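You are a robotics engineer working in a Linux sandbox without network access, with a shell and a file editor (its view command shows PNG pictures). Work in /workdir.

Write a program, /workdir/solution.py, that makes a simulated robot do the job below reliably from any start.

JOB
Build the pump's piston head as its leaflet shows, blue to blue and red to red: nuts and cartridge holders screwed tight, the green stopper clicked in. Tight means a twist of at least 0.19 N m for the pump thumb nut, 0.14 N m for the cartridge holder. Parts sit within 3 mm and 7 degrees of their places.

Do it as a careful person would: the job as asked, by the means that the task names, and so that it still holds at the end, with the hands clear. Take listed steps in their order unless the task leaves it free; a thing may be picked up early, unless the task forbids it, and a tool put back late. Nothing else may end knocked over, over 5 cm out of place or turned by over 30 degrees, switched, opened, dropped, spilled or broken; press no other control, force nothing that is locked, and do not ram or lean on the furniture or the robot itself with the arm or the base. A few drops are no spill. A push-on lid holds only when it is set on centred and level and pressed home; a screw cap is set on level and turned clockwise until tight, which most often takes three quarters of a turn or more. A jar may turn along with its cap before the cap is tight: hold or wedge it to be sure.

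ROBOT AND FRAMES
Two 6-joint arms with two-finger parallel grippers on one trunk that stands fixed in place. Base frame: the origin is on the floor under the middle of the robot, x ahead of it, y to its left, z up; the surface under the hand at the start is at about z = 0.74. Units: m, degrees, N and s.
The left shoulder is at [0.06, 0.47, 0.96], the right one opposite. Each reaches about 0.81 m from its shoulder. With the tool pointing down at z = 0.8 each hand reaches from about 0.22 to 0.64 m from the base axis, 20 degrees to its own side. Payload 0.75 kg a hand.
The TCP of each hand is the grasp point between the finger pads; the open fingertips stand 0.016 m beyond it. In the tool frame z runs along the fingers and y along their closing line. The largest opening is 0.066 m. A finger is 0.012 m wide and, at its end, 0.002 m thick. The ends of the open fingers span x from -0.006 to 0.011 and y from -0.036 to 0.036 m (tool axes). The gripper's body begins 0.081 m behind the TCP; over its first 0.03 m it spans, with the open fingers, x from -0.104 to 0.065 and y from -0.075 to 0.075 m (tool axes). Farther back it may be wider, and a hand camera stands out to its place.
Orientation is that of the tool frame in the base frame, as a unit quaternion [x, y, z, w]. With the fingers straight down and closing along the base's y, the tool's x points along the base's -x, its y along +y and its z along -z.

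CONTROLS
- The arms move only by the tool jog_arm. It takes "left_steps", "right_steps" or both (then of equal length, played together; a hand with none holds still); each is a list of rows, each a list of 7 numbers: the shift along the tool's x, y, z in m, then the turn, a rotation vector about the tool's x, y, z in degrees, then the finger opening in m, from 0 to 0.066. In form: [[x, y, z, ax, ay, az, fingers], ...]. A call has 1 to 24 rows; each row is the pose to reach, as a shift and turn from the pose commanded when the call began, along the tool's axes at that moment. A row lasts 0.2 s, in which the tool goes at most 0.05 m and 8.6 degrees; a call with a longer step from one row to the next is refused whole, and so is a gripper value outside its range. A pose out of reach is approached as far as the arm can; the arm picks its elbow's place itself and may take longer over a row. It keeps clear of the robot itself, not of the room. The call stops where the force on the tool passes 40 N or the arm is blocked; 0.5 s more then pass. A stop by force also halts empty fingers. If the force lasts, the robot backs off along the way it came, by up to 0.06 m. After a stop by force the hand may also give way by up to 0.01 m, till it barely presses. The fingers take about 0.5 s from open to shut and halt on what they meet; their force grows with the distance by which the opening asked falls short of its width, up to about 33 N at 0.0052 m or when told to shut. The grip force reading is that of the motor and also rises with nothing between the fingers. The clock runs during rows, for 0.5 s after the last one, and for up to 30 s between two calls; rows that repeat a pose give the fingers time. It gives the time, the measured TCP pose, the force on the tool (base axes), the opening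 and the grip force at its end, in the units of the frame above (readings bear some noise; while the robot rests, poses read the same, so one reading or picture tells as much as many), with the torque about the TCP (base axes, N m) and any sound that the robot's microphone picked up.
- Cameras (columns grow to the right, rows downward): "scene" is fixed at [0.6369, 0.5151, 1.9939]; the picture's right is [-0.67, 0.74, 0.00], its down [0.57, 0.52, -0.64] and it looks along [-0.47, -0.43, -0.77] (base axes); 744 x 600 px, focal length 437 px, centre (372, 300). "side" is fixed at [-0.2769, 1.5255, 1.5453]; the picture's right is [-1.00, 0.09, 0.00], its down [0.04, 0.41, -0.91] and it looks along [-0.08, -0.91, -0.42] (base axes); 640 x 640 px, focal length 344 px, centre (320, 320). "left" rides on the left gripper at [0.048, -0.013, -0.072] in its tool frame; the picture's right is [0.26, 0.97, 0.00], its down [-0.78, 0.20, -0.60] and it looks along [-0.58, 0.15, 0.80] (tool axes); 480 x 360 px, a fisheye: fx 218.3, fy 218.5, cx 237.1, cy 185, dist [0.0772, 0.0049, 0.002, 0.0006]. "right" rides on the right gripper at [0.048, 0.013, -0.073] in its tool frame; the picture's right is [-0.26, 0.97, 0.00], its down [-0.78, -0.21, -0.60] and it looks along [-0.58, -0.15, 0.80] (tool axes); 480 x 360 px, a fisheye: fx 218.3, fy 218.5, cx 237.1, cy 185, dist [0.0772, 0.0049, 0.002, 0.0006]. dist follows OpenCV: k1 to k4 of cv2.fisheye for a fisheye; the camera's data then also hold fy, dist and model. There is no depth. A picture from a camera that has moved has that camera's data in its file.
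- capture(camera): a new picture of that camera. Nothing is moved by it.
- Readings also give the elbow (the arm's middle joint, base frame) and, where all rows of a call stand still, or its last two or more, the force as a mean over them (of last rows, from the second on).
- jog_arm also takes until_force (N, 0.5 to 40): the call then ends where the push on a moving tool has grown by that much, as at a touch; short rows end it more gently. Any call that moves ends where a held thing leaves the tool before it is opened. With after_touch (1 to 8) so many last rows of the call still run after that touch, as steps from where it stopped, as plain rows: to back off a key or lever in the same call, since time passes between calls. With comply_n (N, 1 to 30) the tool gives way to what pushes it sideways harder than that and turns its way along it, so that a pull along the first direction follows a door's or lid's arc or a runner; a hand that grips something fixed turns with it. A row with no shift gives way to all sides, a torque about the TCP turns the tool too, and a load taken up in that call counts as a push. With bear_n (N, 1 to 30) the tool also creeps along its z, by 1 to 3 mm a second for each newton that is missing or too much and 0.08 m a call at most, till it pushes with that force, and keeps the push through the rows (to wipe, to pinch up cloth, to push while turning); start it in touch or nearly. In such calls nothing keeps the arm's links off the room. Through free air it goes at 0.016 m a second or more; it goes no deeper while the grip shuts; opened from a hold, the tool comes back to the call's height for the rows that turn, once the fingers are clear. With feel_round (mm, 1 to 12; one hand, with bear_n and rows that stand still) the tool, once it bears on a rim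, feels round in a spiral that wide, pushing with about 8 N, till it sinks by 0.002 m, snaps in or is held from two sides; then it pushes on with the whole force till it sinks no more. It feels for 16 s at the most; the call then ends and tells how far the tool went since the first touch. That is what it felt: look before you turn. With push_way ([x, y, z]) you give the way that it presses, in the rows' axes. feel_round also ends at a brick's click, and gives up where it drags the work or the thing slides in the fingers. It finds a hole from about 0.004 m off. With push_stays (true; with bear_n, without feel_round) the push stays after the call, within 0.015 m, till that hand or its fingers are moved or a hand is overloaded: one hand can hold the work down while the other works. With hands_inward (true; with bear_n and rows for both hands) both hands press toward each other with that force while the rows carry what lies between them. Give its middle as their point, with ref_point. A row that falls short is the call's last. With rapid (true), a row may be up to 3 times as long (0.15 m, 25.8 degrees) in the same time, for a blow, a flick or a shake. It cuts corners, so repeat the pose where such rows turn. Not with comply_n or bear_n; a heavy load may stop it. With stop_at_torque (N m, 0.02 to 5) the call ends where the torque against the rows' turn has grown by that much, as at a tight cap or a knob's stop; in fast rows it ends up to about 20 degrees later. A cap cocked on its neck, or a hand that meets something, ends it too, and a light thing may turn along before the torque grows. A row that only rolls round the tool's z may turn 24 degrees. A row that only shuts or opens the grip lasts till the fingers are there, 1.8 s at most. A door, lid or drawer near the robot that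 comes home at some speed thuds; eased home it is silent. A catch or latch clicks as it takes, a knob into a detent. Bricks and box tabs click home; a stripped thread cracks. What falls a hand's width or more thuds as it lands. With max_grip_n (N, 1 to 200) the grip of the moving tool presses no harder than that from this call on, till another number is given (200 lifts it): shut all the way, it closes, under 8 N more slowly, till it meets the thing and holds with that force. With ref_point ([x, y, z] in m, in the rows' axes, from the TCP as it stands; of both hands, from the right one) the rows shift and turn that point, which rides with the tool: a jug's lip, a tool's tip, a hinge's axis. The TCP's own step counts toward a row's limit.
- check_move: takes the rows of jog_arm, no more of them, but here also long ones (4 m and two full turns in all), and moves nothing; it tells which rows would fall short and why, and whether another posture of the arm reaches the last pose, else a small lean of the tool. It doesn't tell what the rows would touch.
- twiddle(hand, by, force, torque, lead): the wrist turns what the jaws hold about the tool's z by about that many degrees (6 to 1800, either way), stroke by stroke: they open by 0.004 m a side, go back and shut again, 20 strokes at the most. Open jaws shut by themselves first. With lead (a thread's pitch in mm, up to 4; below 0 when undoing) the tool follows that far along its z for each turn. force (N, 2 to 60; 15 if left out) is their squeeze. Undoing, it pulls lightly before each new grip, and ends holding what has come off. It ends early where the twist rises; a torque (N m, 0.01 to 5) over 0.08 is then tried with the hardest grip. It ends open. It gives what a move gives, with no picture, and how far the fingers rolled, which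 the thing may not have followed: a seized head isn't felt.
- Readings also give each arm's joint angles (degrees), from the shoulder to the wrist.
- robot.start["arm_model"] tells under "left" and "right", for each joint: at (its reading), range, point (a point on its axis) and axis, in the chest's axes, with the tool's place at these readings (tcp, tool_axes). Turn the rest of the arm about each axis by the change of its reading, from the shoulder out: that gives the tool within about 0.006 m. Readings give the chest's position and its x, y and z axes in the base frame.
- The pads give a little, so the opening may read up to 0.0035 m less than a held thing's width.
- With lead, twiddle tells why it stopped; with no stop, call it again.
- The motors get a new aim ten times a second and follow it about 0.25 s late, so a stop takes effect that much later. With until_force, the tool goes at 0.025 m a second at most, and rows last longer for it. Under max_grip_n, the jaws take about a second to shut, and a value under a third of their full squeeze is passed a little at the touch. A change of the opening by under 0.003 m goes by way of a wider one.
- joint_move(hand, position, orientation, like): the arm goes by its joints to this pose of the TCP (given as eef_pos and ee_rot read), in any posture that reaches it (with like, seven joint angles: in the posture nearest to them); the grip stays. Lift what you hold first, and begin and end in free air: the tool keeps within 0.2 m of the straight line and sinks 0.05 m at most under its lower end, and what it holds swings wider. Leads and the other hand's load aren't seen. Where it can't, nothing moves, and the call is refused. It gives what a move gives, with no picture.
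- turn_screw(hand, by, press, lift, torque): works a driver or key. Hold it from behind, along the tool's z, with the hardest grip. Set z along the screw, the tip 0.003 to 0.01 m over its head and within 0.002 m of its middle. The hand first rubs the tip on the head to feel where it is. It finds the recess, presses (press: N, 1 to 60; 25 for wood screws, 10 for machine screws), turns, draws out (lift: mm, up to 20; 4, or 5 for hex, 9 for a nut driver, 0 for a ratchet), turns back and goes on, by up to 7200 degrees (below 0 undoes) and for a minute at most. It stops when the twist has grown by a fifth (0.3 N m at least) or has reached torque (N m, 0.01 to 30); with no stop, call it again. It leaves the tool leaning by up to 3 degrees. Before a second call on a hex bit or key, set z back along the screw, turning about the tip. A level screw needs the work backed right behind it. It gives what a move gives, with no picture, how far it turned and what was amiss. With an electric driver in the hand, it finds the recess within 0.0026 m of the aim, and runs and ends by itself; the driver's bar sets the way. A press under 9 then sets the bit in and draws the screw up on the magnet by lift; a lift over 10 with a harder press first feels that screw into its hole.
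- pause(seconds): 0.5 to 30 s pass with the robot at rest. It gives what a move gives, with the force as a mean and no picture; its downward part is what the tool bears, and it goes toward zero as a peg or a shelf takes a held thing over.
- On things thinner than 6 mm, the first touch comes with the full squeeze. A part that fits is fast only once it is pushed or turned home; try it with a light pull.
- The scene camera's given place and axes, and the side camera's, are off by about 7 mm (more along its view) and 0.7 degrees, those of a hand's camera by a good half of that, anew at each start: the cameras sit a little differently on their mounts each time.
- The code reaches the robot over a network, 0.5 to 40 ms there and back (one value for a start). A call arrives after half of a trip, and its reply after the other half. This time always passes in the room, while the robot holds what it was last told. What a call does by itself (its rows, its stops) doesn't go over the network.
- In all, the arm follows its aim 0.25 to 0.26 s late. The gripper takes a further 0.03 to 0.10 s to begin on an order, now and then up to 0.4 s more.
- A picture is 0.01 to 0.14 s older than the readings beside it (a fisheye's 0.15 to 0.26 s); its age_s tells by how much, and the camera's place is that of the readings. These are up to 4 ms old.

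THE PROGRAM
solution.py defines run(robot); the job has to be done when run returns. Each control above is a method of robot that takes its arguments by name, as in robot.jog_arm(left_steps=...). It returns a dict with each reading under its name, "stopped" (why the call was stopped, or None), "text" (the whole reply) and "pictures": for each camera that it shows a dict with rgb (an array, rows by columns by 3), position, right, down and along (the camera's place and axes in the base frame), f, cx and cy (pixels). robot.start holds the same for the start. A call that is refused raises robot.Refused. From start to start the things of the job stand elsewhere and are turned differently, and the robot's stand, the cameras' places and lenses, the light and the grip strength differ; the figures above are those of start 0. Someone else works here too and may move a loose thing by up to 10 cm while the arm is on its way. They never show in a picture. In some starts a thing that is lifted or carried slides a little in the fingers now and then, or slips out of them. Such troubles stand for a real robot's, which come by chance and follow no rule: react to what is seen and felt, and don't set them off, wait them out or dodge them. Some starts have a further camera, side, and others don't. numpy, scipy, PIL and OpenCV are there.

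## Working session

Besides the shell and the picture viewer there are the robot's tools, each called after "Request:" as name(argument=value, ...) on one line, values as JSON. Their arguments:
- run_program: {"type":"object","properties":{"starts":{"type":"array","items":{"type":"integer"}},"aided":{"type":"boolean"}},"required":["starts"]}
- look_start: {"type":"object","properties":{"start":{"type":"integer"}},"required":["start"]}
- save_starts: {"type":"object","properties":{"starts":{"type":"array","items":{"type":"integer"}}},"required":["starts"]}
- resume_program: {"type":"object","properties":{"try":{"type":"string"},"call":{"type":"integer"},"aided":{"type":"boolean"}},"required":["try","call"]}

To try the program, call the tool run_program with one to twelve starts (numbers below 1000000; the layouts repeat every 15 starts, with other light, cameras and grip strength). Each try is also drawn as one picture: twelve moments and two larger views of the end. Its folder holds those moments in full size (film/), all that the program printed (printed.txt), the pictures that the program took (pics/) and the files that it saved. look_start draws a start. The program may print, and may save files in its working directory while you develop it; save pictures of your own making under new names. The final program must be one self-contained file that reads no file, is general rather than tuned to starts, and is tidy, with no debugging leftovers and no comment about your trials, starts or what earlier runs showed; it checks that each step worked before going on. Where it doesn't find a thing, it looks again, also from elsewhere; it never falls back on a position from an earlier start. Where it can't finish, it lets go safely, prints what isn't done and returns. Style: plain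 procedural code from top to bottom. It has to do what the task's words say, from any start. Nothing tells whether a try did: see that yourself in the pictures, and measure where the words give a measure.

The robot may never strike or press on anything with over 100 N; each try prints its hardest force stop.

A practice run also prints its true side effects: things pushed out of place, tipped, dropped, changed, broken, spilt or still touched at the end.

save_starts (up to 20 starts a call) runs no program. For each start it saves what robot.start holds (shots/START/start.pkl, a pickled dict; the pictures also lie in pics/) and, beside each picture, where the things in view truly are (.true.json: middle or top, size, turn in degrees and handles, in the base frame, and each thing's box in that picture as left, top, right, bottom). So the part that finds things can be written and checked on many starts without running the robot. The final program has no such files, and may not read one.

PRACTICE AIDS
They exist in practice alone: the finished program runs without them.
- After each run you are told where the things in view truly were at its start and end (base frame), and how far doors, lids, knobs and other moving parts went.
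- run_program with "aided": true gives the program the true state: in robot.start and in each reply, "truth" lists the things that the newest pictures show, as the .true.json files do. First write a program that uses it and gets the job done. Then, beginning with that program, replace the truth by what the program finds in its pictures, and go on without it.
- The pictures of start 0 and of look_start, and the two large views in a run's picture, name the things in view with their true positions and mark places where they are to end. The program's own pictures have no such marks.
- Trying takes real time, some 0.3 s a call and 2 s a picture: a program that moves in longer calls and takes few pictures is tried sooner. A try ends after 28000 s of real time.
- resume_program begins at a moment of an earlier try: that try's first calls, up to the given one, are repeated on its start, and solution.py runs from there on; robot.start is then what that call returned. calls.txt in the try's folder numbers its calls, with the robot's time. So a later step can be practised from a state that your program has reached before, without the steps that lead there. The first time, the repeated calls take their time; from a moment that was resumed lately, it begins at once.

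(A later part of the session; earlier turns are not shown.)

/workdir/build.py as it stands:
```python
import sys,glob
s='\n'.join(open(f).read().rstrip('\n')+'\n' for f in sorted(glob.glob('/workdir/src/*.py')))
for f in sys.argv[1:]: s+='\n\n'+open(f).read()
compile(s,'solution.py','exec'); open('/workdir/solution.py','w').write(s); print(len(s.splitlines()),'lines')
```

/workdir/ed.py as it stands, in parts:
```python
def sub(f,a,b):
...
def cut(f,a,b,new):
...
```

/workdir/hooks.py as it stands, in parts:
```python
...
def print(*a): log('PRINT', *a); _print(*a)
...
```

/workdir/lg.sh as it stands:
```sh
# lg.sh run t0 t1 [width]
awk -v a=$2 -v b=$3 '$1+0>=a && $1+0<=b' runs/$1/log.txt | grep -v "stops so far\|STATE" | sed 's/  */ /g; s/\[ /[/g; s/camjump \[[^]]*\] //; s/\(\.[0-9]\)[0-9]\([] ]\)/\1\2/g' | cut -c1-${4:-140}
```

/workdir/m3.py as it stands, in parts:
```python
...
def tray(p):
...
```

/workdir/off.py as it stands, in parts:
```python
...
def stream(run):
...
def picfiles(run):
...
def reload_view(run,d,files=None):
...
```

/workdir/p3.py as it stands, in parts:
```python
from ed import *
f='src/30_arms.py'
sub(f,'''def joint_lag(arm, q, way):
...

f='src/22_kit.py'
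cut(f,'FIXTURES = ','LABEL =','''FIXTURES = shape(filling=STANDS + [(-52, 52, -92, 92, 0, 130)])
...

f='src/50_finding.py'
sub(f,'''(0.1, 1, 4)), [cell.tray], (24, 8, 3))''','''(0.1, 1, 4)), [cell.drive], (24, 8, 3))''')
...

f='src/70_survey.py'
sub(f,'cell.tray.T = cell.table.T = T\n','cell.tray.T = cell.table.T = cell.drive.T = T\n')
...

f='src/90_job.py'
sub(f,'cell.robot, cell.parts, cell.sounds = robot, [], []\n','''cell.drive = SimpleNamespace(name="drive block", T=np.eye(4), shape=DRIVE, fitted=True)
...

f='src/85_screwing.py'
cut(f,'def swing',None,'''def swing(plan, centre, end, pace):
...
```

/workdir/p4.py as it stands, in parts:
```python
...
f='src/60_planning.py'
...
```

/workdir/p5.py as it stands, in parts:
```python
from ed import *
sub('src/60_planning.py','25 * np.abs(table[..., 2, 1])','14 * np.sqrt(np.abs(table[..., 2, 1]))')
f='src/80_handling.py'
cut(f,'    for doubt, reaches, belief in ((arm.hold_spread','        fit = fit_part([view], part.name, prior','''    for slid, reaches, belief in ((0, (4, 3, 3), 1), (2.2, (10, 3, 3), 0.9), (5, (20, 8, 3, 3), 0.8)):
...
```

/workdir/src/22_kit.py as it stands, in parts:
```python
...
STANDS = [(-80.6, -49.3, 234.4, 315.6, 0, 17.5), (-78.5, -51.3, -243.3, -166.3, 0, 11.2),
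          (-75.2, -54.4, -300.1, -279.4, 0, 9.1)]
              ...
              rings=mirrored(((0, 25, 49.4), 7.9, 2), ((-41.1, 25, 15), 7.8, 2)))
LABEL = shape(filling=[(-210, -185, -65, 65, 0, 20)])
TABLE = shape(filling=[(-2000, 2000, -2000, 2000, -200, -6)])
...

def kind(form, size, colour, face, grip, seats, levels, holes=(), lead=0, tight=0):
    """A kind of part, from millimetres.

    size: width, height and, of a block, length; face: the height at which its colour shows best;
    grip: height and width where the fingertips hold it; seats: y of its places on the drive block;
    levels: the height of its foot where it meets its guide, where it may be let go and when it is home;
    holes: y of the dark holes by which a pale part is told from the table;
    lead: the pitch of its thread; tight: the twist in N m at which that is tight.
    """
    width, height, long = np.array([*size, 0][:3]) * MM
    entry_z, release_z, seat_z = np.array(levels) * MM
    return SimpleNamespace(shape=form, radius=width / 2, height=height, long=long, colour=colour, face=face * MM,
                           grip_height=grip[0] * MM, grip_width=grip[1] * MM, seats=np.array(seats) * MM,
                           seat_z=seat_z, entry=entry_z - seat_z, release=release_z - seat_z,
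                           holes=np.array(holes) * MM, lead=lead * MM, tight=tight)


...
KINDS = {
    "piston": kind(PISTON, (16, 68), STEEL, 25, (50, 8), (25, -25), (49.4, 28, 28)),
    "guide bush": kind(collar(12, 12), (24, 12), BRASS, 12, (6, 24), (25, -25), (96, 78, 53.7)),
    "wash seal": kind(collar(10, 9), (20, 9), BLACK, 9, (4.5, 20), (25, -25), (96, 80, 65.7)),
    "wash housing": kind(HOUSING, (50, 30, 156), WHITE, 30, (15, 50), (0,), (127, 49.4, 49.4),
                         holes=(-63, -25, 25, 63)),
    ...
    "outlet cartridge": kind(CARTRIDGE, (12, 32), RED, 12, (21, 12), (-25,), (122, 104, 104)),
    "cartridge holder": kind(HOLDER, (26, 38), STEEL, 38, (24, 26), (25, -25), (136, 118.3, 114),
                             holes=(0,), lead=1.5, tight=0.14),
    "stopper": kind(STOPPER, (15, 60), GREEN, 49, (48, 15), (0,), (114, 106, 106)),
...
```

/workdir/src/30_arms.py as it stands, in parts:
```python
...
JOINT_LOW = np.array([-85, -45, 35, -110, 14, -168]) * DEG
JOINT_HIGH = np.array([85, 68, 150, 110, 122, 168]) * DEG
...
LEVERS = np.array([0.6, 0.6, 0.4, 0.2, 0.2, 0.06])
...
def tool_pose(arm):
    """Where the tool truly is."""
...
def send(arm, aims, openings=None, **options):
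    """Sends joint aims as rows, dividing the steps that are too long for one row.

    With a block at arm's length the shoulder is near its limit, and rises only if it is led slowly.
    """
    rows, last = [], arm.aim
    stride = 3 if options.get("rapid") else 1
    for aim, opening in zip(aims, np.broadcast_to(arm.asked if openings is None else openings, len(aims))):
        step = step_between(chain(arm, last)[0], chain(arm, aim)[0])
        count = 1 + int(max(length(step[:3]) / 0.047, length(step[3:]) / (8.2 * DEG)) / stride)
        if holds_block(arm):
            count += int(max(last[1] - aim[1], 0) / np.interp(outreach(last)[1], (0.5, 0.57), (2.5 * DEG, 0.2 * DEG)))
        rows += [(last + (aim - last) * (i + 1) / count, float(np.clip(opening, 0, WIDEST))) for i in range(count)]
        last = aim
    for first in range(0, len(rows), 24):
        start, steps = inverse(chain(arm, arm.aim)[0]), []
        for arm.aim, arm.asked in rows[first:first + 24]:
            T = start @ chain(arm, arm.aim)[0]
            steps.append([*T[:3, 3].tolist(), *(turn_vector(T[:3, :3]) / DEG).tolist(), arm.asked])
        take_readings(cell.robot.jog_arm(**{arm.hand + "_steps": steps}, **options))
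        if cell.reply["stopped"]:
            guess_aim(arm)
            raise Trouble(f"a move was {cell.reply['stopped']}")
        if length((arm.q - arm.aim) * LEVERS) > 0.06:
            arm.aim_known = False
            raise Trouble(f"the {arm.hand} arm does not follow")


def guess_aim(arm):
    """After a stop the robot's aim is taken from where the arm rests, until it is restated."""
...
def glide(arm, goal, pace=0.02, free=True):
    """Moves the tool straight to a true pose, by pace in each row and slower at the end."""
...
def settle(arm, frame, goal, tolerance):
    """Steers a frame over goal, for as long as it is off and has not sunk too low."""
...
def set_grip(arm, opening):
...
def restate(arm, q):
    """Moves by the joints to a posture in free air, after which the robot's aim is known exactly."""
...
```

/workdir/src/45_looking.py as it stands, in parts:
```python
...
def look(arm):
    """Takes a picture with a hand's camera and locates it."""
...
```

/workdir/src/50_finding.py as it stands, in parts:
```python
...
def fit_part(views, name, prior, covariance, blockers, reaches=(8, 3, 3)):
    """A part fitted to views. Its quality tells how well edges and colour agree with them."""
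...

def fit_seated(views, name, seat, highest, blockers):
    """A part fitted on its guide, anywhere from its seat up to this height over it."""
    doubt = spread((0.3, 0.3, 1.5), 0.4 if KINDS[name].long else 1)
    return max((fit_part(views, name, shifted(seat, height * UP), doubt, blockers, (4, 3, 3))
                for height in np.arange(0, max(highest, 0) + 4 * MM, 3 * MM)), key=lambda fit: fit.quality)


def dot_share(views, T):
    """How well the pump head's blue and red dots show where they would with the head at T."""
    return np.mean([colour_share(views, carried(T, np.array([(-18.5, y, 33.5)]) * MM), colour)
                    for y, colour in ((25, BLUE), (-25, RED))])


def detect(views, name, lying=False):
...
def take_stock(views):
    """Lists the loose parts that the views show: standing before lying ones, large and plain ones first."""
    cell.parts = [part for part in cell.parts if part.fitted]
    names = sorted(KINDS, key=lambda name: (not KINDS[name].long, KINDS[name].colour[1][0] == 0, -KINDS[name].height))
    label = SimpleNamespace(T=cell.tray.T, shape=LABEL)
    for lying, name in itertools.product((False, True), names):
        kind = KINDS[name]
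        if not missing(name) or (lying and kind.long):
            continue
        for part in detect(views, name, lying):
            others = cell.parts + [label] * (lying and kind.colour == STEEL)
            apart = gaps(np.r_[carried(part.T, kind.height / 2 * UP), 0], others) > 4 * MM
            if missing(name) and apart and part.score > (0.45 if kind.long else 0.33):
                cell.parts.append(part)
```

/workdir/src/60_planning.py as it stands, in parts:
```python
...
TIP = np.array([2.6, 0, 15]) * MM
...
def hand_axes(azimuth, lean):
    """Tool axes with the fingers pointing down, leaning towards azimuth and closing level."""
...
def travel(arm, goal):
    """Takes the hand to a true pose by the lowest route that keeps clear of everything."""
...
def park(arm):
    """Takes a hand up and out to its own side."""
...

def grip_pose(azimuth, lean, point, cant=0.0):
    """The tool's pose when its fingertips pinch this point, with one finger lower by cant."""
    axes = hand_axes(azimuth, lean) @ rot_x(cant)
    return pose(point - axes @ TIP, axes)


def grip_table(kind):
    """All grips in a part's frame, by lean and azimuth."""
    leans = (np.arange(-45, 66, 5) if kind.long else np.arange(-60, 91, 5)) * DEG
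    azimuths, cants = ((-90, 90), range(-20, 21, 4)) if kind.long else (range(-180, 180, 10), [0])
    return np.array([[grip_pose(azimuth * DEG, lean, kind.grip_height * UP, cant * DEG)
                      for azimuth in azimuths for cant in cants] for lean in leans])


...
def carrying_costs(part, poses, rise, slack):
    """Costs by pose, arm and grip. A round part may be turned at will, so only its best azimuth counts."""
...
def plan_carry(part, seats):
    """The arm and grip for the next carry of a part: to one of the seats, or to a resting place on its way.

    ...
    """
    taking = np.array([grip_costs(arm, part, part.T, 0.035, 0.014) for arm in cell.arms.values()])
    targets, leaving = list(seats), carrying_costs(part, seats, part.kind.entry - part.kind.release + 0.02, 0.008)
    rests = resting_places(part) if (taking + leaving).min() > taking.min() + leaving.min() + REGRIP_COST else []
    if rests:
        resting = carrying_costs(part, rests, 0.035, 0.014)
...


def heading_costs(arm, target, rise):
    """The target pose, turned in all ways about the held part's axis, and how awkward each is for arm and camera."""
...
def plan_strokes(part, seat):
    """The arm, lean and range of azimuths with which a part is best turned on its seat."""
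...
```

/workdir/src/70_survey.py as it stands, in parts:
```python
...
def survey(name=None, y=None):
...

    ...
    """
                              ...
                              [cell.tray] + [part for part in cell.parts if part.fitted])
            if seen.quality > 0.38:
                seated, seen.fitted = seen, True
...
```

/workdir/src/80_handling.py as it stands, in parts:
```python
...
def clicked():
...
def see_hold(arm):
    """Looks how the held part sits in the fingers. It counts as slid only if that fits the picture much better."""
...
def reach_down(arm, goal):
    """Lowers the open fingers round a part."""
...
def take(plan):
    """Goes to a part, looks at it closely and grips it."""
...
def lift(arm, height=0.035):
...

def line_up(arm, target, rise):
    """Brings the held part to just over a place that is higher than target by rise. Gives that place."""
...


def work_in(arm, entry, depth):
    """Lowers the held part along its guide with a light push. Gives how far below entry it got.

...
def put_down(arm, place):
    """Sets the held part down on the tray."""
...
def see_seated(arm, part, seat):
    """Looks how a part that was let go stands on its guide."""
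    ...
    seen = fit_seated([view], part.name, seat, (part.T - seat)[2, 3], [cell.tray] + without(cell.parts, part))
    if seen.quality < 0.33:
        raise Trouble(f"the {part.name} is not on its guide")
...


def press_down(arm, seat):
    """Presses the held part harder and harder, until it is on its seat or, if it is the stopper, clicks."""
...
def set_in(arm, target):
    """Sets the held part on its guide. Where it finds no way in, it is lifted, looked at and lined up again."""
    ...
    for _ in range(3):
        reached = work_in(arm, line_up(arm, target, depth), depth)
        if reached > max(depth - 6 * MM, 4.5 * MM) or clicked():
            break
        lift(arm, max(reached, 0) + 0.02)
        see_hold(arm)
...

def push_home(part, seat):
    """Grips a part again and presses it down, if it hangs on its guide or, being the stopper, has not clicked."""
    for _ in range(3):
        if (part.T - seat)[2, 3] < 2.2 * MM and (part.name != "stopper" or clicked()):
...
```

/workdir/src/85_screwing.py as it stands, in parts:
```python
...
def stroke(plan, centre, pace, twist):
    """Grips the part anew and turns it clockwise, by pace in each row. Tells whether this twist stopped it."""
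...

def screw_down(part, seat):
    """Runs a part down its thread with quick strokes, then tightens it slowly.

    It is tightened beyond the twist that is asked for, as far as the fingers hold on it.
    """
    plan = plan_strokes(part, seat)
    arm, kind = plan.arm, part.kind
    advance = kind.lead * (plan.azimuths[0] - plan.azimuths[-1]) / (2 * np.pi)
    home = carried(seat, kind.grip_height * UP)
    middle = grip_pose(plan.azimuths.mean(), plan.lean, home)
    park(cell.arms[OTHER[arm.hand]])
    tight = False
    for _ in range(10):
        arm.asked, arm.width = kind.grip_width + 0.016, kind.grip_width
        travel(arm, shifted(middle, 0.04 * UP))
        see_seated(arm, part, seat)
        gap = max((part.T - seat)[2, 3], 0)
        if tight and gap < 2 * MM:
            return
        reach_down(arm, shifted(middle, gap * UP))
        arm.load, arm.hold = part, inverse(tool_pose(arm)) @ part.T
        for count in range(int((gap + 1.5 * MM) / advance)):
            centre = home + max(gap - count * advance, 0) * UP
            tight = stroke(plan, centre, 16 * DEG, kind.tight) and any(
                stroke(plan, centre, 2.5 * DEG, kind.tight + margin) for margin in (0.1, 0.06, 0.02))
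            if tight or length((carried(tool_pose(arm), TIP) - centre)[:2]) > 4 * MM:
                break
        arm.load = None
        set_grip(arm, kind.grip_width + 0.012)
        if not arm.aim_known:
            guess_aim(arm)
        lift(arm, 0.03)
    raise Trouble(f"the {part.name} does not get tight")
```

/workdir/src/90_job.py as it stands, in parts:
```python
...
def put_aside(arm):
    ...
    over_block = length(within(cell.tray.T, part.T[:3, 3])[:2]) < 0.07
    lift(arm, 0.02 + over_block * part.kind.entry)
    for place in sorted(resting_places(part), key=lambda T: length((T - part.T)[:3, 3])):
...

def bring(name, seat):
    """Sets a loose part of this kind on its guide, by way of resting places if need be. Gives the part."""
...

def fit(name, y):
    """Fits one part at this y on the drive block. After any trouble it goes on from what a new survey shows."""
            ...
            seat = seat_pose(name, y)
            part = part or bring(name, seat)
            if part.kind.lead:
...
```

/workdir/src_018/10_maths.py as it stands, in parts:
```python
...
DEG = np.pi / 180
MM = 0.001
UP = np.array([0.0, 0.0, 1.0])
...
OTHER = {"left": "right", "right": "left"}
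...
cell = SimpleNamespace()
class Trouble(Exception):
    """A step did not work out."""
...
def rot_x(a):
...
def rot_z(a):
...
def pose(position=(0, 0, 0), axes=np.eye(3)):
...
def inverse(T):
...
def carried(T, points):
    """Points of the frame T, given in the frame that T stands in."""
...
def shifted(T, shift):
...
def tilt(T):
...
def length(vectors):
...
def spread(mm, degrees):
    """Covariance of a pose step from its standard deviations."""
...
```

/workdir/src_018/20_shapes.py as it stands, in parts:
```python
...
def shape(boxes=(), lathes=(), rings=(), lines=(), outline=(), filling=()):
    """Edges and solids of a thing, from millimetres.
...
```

```bash
cd /workdir; bash lg.sh 022_start70 630 690 130 | grep -v "glide\|steer"; bash lg.sh 022_start70 750 800 130 | grep -v "glide\|steer"; echo; for r in runs/022*; do echo -n "${r: -2} "; grep "STROKES\|regrip\|stroke quick" $r/log.txt | sed 's/\[/ /g; s/\]/ /g' | awk '/STROKES/{if(n)printf "(%.1f %.1f %.1f|%.1f %.1f %.1f) ",a/n,b/n,c/n,d/m,e/m,f/m; printf "%s%d %d..%d ",substr($3,1,1),$4,$5,$6; n=m=a=b=c=d=e=f=0} /regrip/{n++;a+=$3;b+=$4;c+=$5} /stroke quick/{m++;d+=$9;e+=$10;f+=$11} END{if(n&&m)printf "(%.1f %.1f %.1f|%.1f %.1f %.1f)",a/n,b/n,c/n,d/m,e/m,f/m}' | cut -c1-250; echo; done | grep -v "^$"
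```

```text
 632.2 hold v53 cam 0.66/239 fits 0.83/0.6 0.75/0.6 0.76/0.6 moved [0.3 -0.0 -0.1 0.3 -0.2 0.1] at [-0.0 -62.5 148.7 0.1 -0.0]
 633.8 hold v54 cam 0.62/286 fits 0.83/0.6 0.74/0.5 0.78/0.6 moved [0.0 -0.0 -0.0 0.0 -0.0 0.0] at [-1.6 -63.0 133.8 0.2 -0.0]
 635.8 press [0.3 -63.1 123.1 -0.0 -0.3] F [0.8 0.2 3.6] w 23.2
 636.7 press [-0. -62.3 119.4 0.3 -0.4] F [-5. 5.8 4.9] w 23.2
 636.7 WORKED thumb nut calls 2 reached 7.5 of 7.3 q [-45. 53. 51. -3. 29. -5.]
 640.0 SEATED thumb nut v55 cam 0.69/206 fits 0.31/0.3 0.28/0.2 0.83/0.8 [0.1 0.3 5.3 -0.5 -0.0 0. ]
 640.0 STROKES right 45.0 [100. -20.]
 649.0 SEATED thumb nut v56 cam 0.73/485 fits 0.30/0.3 0.29/0.2 0.88/0.8 0.25/0.2 [-0.2 0.2 5.6 -0.0 0.3 0. ]
 656.8 regrip [1.1 -5.3 1.0] [-11.5 -6.1 1.5]
 662.6 stroke quick 0.1 False tw 0.5 off [-5.1 1.9 1.3 ] turned 120 F [-11. -16. 0.3] w 22.8
 669.0 SEATED thumb nut v57 cam 0.73/466 fits 0.31/0.2 0.33/0.3 0.88/0.8 0.30/0.2 [-0.3 0.1 5.4 -0.2 0.4 0. ]
 675.4 regrip [2.0 -5.8 -1.2] [-12.2 -5.7 0. ]
 681.2 stroke quick 0.1 False tw 0.4 off [-5.5 1.4 -1.0] turned 120 F [-10.8 -13.9 1.2] w 22.8
 687.4 SEATED thumb nut v58 cam 0.74/482 fits 0.32/0.3 0.89/0.8 0.89/0.8 0.34/0.3 [-0.3 0.1 5.0 -0.5 0.1 0. ]
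 758.0 DRIVE [0. 0. 0. 0. 0. 0.]
 758.0 GUIDE thumb nut 6 0.8 0.8 [0.0 -62.9 118.8 0.4 0.2]
 758.0 STOCK missing [] stopper 0.5 [-27 -188 0 0 0]; inlet cartridge 0.5 [-197 -241 0 0 0]; outlet cartridge 0.6 [161 -262 -6 0 0
 758.0 STROKES right 45.0 [100. -20.]
 762.6 SEATED thumb nut v60 cam 0.74/470 fits 0.28/0.2 0.87/0.8 0.87/0.8 [-0.2 0.2 4.6 -0.5 0.3 -0. ]
 767.5 regrip [1.3 -2.0 -3.5] [-15.9 -7. -0.5]
 773.7 stroke quick 0.1 False tw 0.4 off [-2.1 0.5 -3.5] turned 121 F [-10.9 -16. -0.1] w 24.7
 779.1 regrip [1.1 -2.5 -3.1] [-8. -4.4 1.4]
 784.5 stroke quick 0.1 False tw 0.4 off [-1.9 0.6 -2.8] turned 120 F [-7.6 -14.2 -0.8] w 23.2
 789.4 regrip [1.6 -3.1 -2.0] [-15.3 -6.8 0.7]
 795.2 stroke quick 0.1 False tw 0.4 off [-2.8 0.7 -2.2] turned 121 F [-11. -16.1 0.3] w 23.2

62 
63 l25 30..-100 (-0.8 -0.2 -0.5|0.1 1.1 -1.2) r45 90..0 (0.7 0.3 3.4|0.7 1.3 3.2) l40 20..-100 
64 l25 20..-110 (-0.9 -0.2 -0.7|0.3 0.3 -1.8) r20 110..-20 (0.4 0.7 0.6|1.1 0.6 0.3) l30 10..-100 (-0.9 0.5 -0.6|1.9 2.4 -1.7) r35 100..-10 (1.6 -1.3 1.6|-1.0 1.4 2.0)
65 l40 20..-90 (0.7 0.5 3.1|-0.4 -0.9 2.9) r40 100..-20 (0.0 1.0 1.7|0.4 1.1 2.1) l45 10..-90 (-0.0 0.6 0.6|-0.5 0.2 1.1) r45 90..-10 (0.0 -0.9 0.3|-2.0 2.2 0.8)
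66 r50 80..0 (-0.6 0.6 0.2|-0.6 0.8 1.0) r30 90..-30 (1.4 -0.0 1.3|-0.1 2.4 1.8) r40 80..-10 (1.0 -0.5 1.7|-0.2 1.9 2.2) r35 80..-20 (1.3 -0.5 0.6|0.4 2.4 1.2)
67 l25 20..-110 (-0.4 -0.7 1.0|0.5 0.1 0.5) r30 110..-30 (-0.3 -0.0 1.6|0.9 0.0 1.5) l30 10..-100 (-1.2 -0.7 1.1|0.9 1.0 0.9) r30 100..-10 (0.6 -1.1 0.3|0.3 -0.5 0.4)
69 l35 10..-100 (0.6 0.5 0.5|-0.1 -0.1 1.1) l30 10..-100 (-0.1 0.6 -1.2|-2.1 0.5 1.2) l30 10..-100 (0.4 0.6 -0.6|-0.8 0.7 4.1) l30 10..-100 (0.1 0.6 0.1|-1.7 0.5 5.1) l30 10..-100 (0.9 0.7 -0.6|-1.3 0.5 1.8) l30 10..-100 (-0.6 0.5 -0.1|-0.5 0.6 2.7)
70 l40 20..-90 (-1.4 -1.1 0.7|0.4 1.0 -0.6) r45 100..-20 (1.9 -5.4 -1.2|-5.3 1.6 -1.0) r45 100..-20 (1.6 -2.6 -2.4|-2.5 0.6 -2.0) l45 10..-90 l45 10..-90 l45 10..-90 l45 10..-90 l45 10..-90 l45 10..-90 l45 10..-90 (0.1 -0.2 -0.4|1.5 0.9 -2.2) r40 90..0 
71 l0 120..-170 (-0.1 -0.8 2.2|0.5 -0.6 1.7) l35 20..-110 (-0.4 -0.2 0.0|0.7 -0.3 -0.3) l0 120..-170 (-0.2 -0.3 2.1|0.3 -0.9 1.7) l20 30..-110 (-0.9 -0.2 1.2|1.3 0.2 0.7)
72 l25 30..-110 (-0.2 -0.1 0.9|0.3 -0.1 0.3) r25 110..-30 (-0.1 0.4 -0.4|1.3 -0.4 -0.2) l40 20..-110 (-1.0 -0.2 0.3|0.5 0.8 0.2) r30 100..-10 (0.4 -0.0 2.4|1.0 0.0 2.9)
73 l40 0..-90 (-1.4 -0.2 -0.3|0.8 0.8 -0.9) r25 100..-30 (0.6 -0.2 1.5|-0.1 0.7 1.8) r45 90..-10 (0.2 -0.6 -0.1|-0.8 0.5 1.6) r40 100..-20 (0.5 -0.9 -0.1|-0.7 0.5 0.9)
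74 l25 30..-100 (-0.5 -0.7 1.7|0.4 0.1 1.0) r50 90..0 (2.6 -2.1 3.1|-1.6 1.4 3.1) l40 20..-100 (0.5 0.7 1.8|3.4 3.6 1.1) l40 20..-100 (0.9 0.6 -0.4|0.4 1.5 1.4) l35 0..-80 (1.0 1.5 1.9|3.5 3.9 1.1) l35 0..-80 (-0.5 1.4 -1.2|2.2 4.6 -0.8)
```

View /workdir/runs/022_start69/film/11_1883s.png

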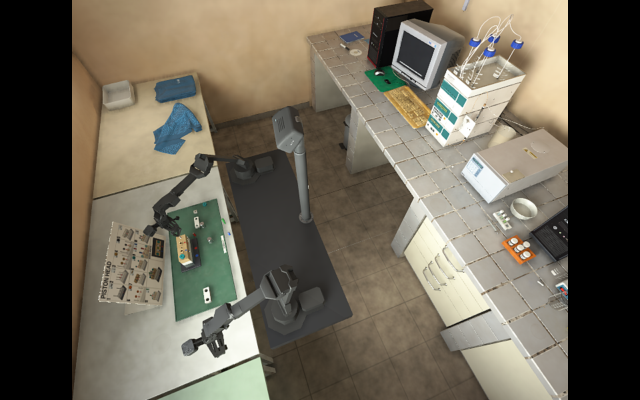

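```bash
cd /workdir; cp -r src src_022; python3 - <<'E'
from ed import *
# kit
sub('src/22_kit.py','holes=(), lead=0, tight=0):','holes=(), lead=0, tight=0, hood=0):')
sub('src/22_kit.py','''the twist in N m at which that is tight.
''','''the twist in N m at which that is tight;
    hood: how far it passes loosely over another part before it meets its guide.
''')
sub('src/22_kit.py','lead=lead * MM, tight=tight)','lead=lead * MM, tight=tight, hood=hood * MM)')
sub('src/22_kit.py','(136, 118.3, 114)','(122, 118.3, 114)')
sub('src/22_kit.py','tight=0.14)','tight=0.14, hood=14)')
sub('src/22_kit.py','LABEL = shape(filling=[(-210, -185, -65, 65, 0, 20)])','# The label and the stands, which are as pale as steel.\nPALE_SPOTS = shape(filling=[(-210, -185, -65, 65, 0, 20)] + [(*stand[:5], 40) for stand in STANDS])')
sub('src/50_finding.py','label = SimpleNamespace(T=cell.tray.T, shape=LABEL)','pale_spots = SimpleNamespace(T=cell.tray.T, shape=PALE_SPOTS)')
sub('src/50_finding.py','[label] *','[pale_spots] *')
cut('src/50_finding.py','def fit_seated','def dot_share','''def fit_seated(views, name, seat, highest, blockers):
    """A part on its guide: straight, anywhere from its seat up to this height over it, or cocked at the entry."""
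    kind = KINDS[name]
    doubt = spread((0.3, 0.3, 1.5), 0.4 if kind.long else 1)
    fits = [fit_part(views, name, shifted(seat, height * UP), doubt, blockers, (4, 3, 3))
            for height in np.arange(0, max(highest, 0) + 4 * MM, 3 * MM)]
    if not kind.long:
        fits.append(fit_part(views, name, shifted(seat, kind.entry * UP), spread(1.5, (8, 8, 1)), blockers, (16, 8, 3, 3)))
        fits[-1].quality -= 0.17
    return max(fits, key=lambda fit: fit.quality)


''')
# arms
sub('src/30_arms.py','''        if length((arm.q - arm.aim) * LEVERS) > 0.06:
            arm.aim_known = False
''','''        if arm.aim_known and length((arm.q - arm.aim) * LEVERS) > 0.06:
            arm.aim_known = False
            restate(arm, np.clip(arm.q, JOINT_LOW, JOINT_HIGH))
''')
# planning
cut('src/60_planning.py','def grip_pose','def grip_table','''def grip_pose(azimuth, lean, point, cant=0.0):
    """The tool's pose when its fingertips pinch this point, with one finger lower by cant.

    Leaning fingertips reach a little past the point, so that a round part is not squeezed out.
    """
    axes = hand_axes(azimuth, lean) @ rot_x(cant)
    return pose(point - axes @ TIP + 3.5 * MM * axes[:, 2] * (1, 1, 0), axes)


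''')
sub('src/60_planning.py','''    targets, leaving = list(seats), carrying_costs(part, seats, part.kind.entry - part.kind.release + 0.02, 0.008)
''','''    rise = part.kind.hood + part.kind.entry - part.kind.release + 0.02
    targets, leaving = list(seats), carrying_costs(part, seats, rise, 0.008)
''')
# handling
cut('src/80_handling.py','def line_up','def work_in','''def line_up(arm, target, rise, hood=0.0):
    """Brings the held part to just over a place that is higher than target by rise. Gives that place."""
    for _ in range(3):
        targets, costs = heading_costs(arm, target, rise + hood + 0.02)
        if np.isinf(costs.min()):
            raise Trouble(f"the {arm.load.name} sits awkwardly in the fingers")
        entry = shifted(targets[costs.argmin()], rise * UP)
        travel(arm, shifted(entry, (hood + 0.02) * UP) @ inverse(arm.hold))
        if length(see_hold(arm)[3:]) < 4 * DEG:
            break
    for level in sorted({hood, 0.0}, reverse=True):
        glide(arm, shifted(entry, (level + 6 * MM) * UP) @ inverse(arm.hold), 0.006, free=level == hood)
        see_hold(arm)
        settle(arm, arm.hold, shifted(entry, (level + 3.5 * MM) * UP), 0.7 * MM)
    return entry


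''')
sub('src/80_handling.py','''line_up(arm, target, depth), depth)
        if reached > max(depth - 6 * MM, 4.5 * MM) or clicked():
            break
        lift(arm, max(reached, 0) + 0.02)''','''line_up(arm, target, depth, kind.hood), depth)
        if reached > np.clip(4.5 * MM, depth - 6 * MM, depth - 1.5 * MM) or clicked():
            break
        lift(arm, max(reached + kind.hood, 0) + 0.02)''')
sub('src/80_handling.py','''def press_down''','''def perched(part, seat):
    """Tells whether a part rests on the entry of its guide and has not gone in."""
    return (part.T - seat)[2, 3] > part.kind.entry - 1.5 * MM or tilt(part.T) > 6 * DEG


def press_down''')
# screwing
cut('src/85_screwing.py','def screw_down',None,'''def screw_down(part, seat):
    """Runs a part down its thread with quick strokes, then tightens it slowly.

    It is tightened beyond the twist that is asked for, as far as the fingers hold on it.
    """
    plan = plan_strokes(part, seat)
    arm, kind = plan.arm, part.kind
    advance = kind.lead * (plan.azimuths[0] - plan.azimuths[-1]) / (2 * np.pi)
    home = carried(seat, kind.grip_height * UP)
    first, middle, last = (grip_pose(azimuth, plan.lean, home) for azimuth in np.linspace(*plan.azimuths[[0, -1]], 3))
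    park(cell.arms[OTHER[arm.hand]])
    arm.asked, arm.width = kind.grip_width + 0.016, kind.grip_width
    for end in (last, first):
        travel(arm, shifted(end, 0.025 * UP))
        look(arm)
    stops = 0
    for _ in range(25):
        arm.asked = kind.grip_width + 0.016
        travel(arm, shifted(middle, 0.04 * UP))
        see_seated(arm, part, seat)
        gap = max((part.T - seat)[2, 3], 0)
        if stops and gap < (1.2 + 0.6 * stops) * MM:
            return
        if stops == 3 or perched(part, seat):
            break
        reach_down(arm, shifted(middle, gap * UP))
        arm.load, arm.hold = part, inverse(tool_pose(arm)) @ part.T
        for count in range(int((gap + 1.5 * MM) / advance)):
            rise = max(gap - count * advance, 0) * UP
            if stroke(plan, home + rise, 16 * DEG, kind.tight) and any(
                    stroke(plan, home + rise, 2.5 * DEG, kind.tight + margin) for margin in (0.1, 0.06, 0.02)):
                stops += 1
                break
            if length((carried(tool_pose(arm), TIP) - carried(last, TIP))[:2]) > 5 * MM:
                break
        arm.load = None
        set_grip(arm, kind.grip_width + 0.012)
        if not arm.aim_known:
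            guess_aim(arm)
        lift(arm, 0.03)
    raise Trouble(f"the {part.name} does not get tight")
''')
# job
sub('src/90_job.py','0.02 + over_block * part.kind.entry)','0.02 + over_block * (part.kind.entry + part.kind.hood))')
cut('src/90_job.py','def bring','def fit(','''def bring(name, seat, part):
    """Sets this part, or else a loose one of its kind, on its guide, by way of resting places if need be. Gives it."""
    seats = [seat, seat @ pose(axes=rot_z(np.pi))] if name == "wash housing" else [seat]
    targets = [shifted(T, KINDS[name].release * UP) for T in seats]
    for _ in range(6):
        if part and part.fitted and not perched(part, seat):
            return part
        choice = [part] if part else [loose for loose in cell.parts if loose.name == name and not loose.fitted]
        if not choice:
            raise Trouble(f"no loose {name} is to be seen")
        plan = min((plan_carry(each, targets) for each in choice), key=lambda each: each.cost)
        part = plan.part
        take(plan)
        part.fitted = False
        lift(plan.arm)
        if plan.direct:
            set_in(plan.arm, plan.target)
        else:
            put_down(plan.arm, plan.target)
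    raise Trouble(f"the {name} does not get to its place")


''')
sub('src/90_job.py','part = part or bring(name, seat)','part = bring(name, seat, part)')
sub('src/90_job.py','''                push_home(part, seat)
''','''                push_home(part, seat)
            part.T = seat
''')
E
cat > f5.py <<'E'
exec(open('off.py').read())
for run in sorted(os.path.basename(r) for r in glob.glob('runs/022*')):
    files=picfiles(run); out=[]
    for d in stream(run):
        if d['tag']!='seat' or KINDS[d['name']].long: continue
        v=reload_view(run,d,files); k=KINDS[d['name']]; seat=d['prior']
        bl=[cell.tray]+cell.parts
        s=max((fit_part([v],d['name'],shifted(seat,h*UP),spread((.3,.3,1.5),1),bl,(4,3,3)) for h in np.arange(0,(d['T']-seat)[2,3]+.004,.003)),key=lambda f:f.quality)
        c=fit_part([v],d['name'],shifted(seat,k.entry*UP),spread(1.5,(8,8,1)),bl,(16,8,3,3))
        if c.quality>s.quality+.03 or s.quality<.45: out.append('v%d %s s%.2f c%.2f z%.1f t%.0f'%(d['nv'],d['name'],s.quality,c.quality,(c.T-seat)[2,3]/MM,tilt(c.T)/DEG))
    print(run,'; '.join(out),flush=True)
E
python3 f5.py
```

```text
022_start62 
022_start63 v83 cartridge holder s0.40 c0.55 z6.4 t10; v84 cartridge holder s0.33 c0.45 z7.3 t12
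022_start64 
022_start65 v4 piston s0.39 c0.25 z21.2 t3
022_start66 v95 cartridge holder s0.55 c0.61 z0.2 t2; v101 cartridge holder s0.61 c0.68 z0.3 t2
022_start67 
022_start69 v4 piston s0.37 c0.23 z21.1 t8; v33 wash seal s0.20 c0.39 z34.3 t15
022_start70 v4 piston s0.44 c0.24 z20.8 t1; v84 cartridge holder s0.50 c0.66 z7.6 t16; v85 cartridge holder s0.45 c0.63 z7.8 t19; v86 cartridge holder s0.35 c0.48 z8.4 t12; v87 cartridge holder s0.35 c0.46 z9.4 t16; v100 cartridge holder s0.31 c0.42 z7.4 t7; v101 cartridge holder s0.30 c0.42 z9.0 t13; v102 cartridge holder s0.29 c0.41 z7.7 t6; v103 cartridge holder s0.34 c0.42 z7.0 t5
022_start71 
022_start72 
022_start73 v4 piston s0.38 c0.26 z25.7 t2; v72 cartridge holder s0.36 c0.31 z9.8 t4; v78 cartridge holder s0.38 c0.47 z-0.5 t1
022_start74 
```

```bash
cd /workdir; sed -i 's/fits\[-1\].quality -= 0.17/fits[-1].quality -= 0.06/' src/50_finding.py; python3 sn.py 022_start73 4 1 c 4 71 72 78; grep "v7[1278] \|v4 " runs/022_start73/log.txt | sed 's/  */ /g' | cut -c1-170;  python3 build.py dev.py hooks.py
```

```text
 79.4 SEATED piston v4 cam 0.80/430 fits 0.63/0.38 0.54/0.33 [-0.15 0.08 -0.13 0.07 0.55 0. ]
 972.5 SEATED cartridge holder v71 cam 0.77/216 fits 0.37/0.26 0.83/0.55 0.38/0.28 [-0.48 -0.33 3.98 0.57 -0.65 0. ]
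1102.9 SEATED cartridge holder v72 cam 0.76/211 fits 0.56/0.36 0.47/0.34 0.39/0.29 [ 0.13 -0.39 -0.96 -1.92 1.07 0. ]
1130.7 SEATED cartridge holder v77 cam 0.70/314 fits 0.48/0.30 0.86/0.54 0.40/0.28 [-0.04 -0.52 3.64 0.65 -0.49 0. ]
1237.3 SEATED cartridge holder v78 cam 0.70/295 fits 0.58/0.38 0.31/0.22 0.35/0.26 [ 0.31 -0.46 -1.54 -1.63 1.46 0. ]
1891 lines
```

View /workdir/v/a.png

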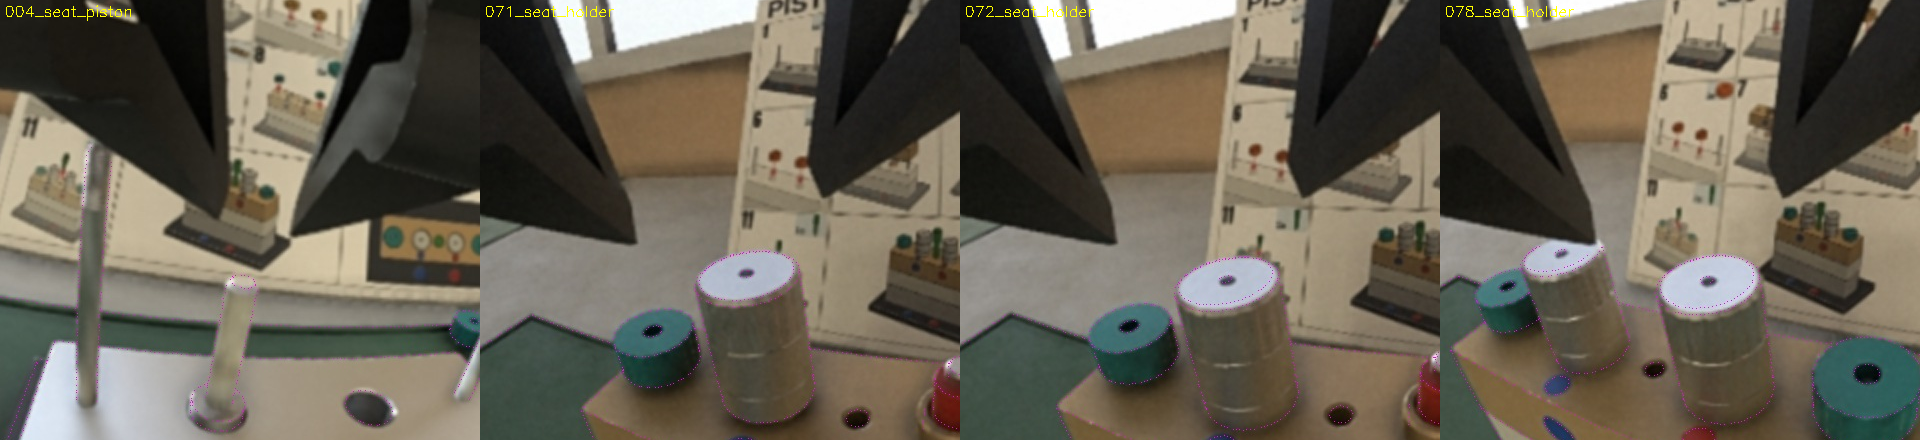

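```bash
cd /workdir; grep -h GUIDE runs/0{18,19,20,21,22}*/log.txt | sed 's/  */ /g; s/\[ /[/g' | awk '{$1="";$2=""; print}' | sed 's/\[.*//' | sort | awk '{k=$1" "($2~/^[a-z]/?$2:""); a[k]=a[k]" "$(NF-1)"/"$NF} END{for(k in a) print k":"a[k]}'
```

```text
cartridge holder: 0.32/0.31 0.71/0.64 0.32/0.30 0.32/0.31 0.33/0.31 0.34/0.32 0.34/0.32 0.34/0.32 0.34/0.33 0.35/0.34 0.36/0.35 0.37/0.36 0.41/0.41 0.41/0.41 0.42/0.41 0.42/0.41 0.43/0.43 0.43/0.43 0.71/0.64
wash seal: 0.31/0.22 0.33/0.20 0.33/0.21 0.33/0.22 0.39/0.25 0.40/0.25 0.40/0.25 0.64/0.60
stopper : 0.36/0.21 0.33/0.20 0.33/0.20 0.34/0.20 0.36/0.21 0.36/0.22 0.36/0.22 0.37/0.22 0.38/0.23
pump head: 0.41/0.25
guide bush: 0.29/0.18 0.29/0.20 0.31/0.19 0.32/0.19
wash housing: 0.24/0.16 0.33/0.22 0.34/0.22 0.34/0.23 0.35/0.23 0.35/0.24
piston seal: 0.29/0.17 0.29/0.18 0.30/0.18 0.30/0.18 0.30/0.18 0.30/0.18 0.31/0.18 0.31/0.19 0.31/0.19 0.31/0.19 0.31/0.19 0.31/0.19 0.32/0.19 0.32/0.19 0.35/0.21
piston : 0.45/0.36
thumb nut: 0.20/0.12 0.22/0.13 0.23/0.14 0.21/0.13 0.21/0.13 0.21/0.14 0.22/0.15 0.23/0.14 0.23/0.14 0.25/0.15 0.25/0.15 0.69/0.59 0.72/0.63 0.73/0.67 0.73/0.68 0.75/0.66 0.82/0.81
```

```bash
cd /workdir; python3 - <<'E'
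from ed import *
sub('src/80_handling.py','if seen.quality < 0.33:','if seen.match < 0.45:')
sub('src/70_survey.py','if seen.quality > 0.38:','if seen.match > 0.52 and seen.quality > 0.38:')
E
python3 build.py dev.py hooks.py; python3 -m pyflakes solution.py 2>/dev/null | head; python3 -c "import solution"
```

```text
1891 lines
```

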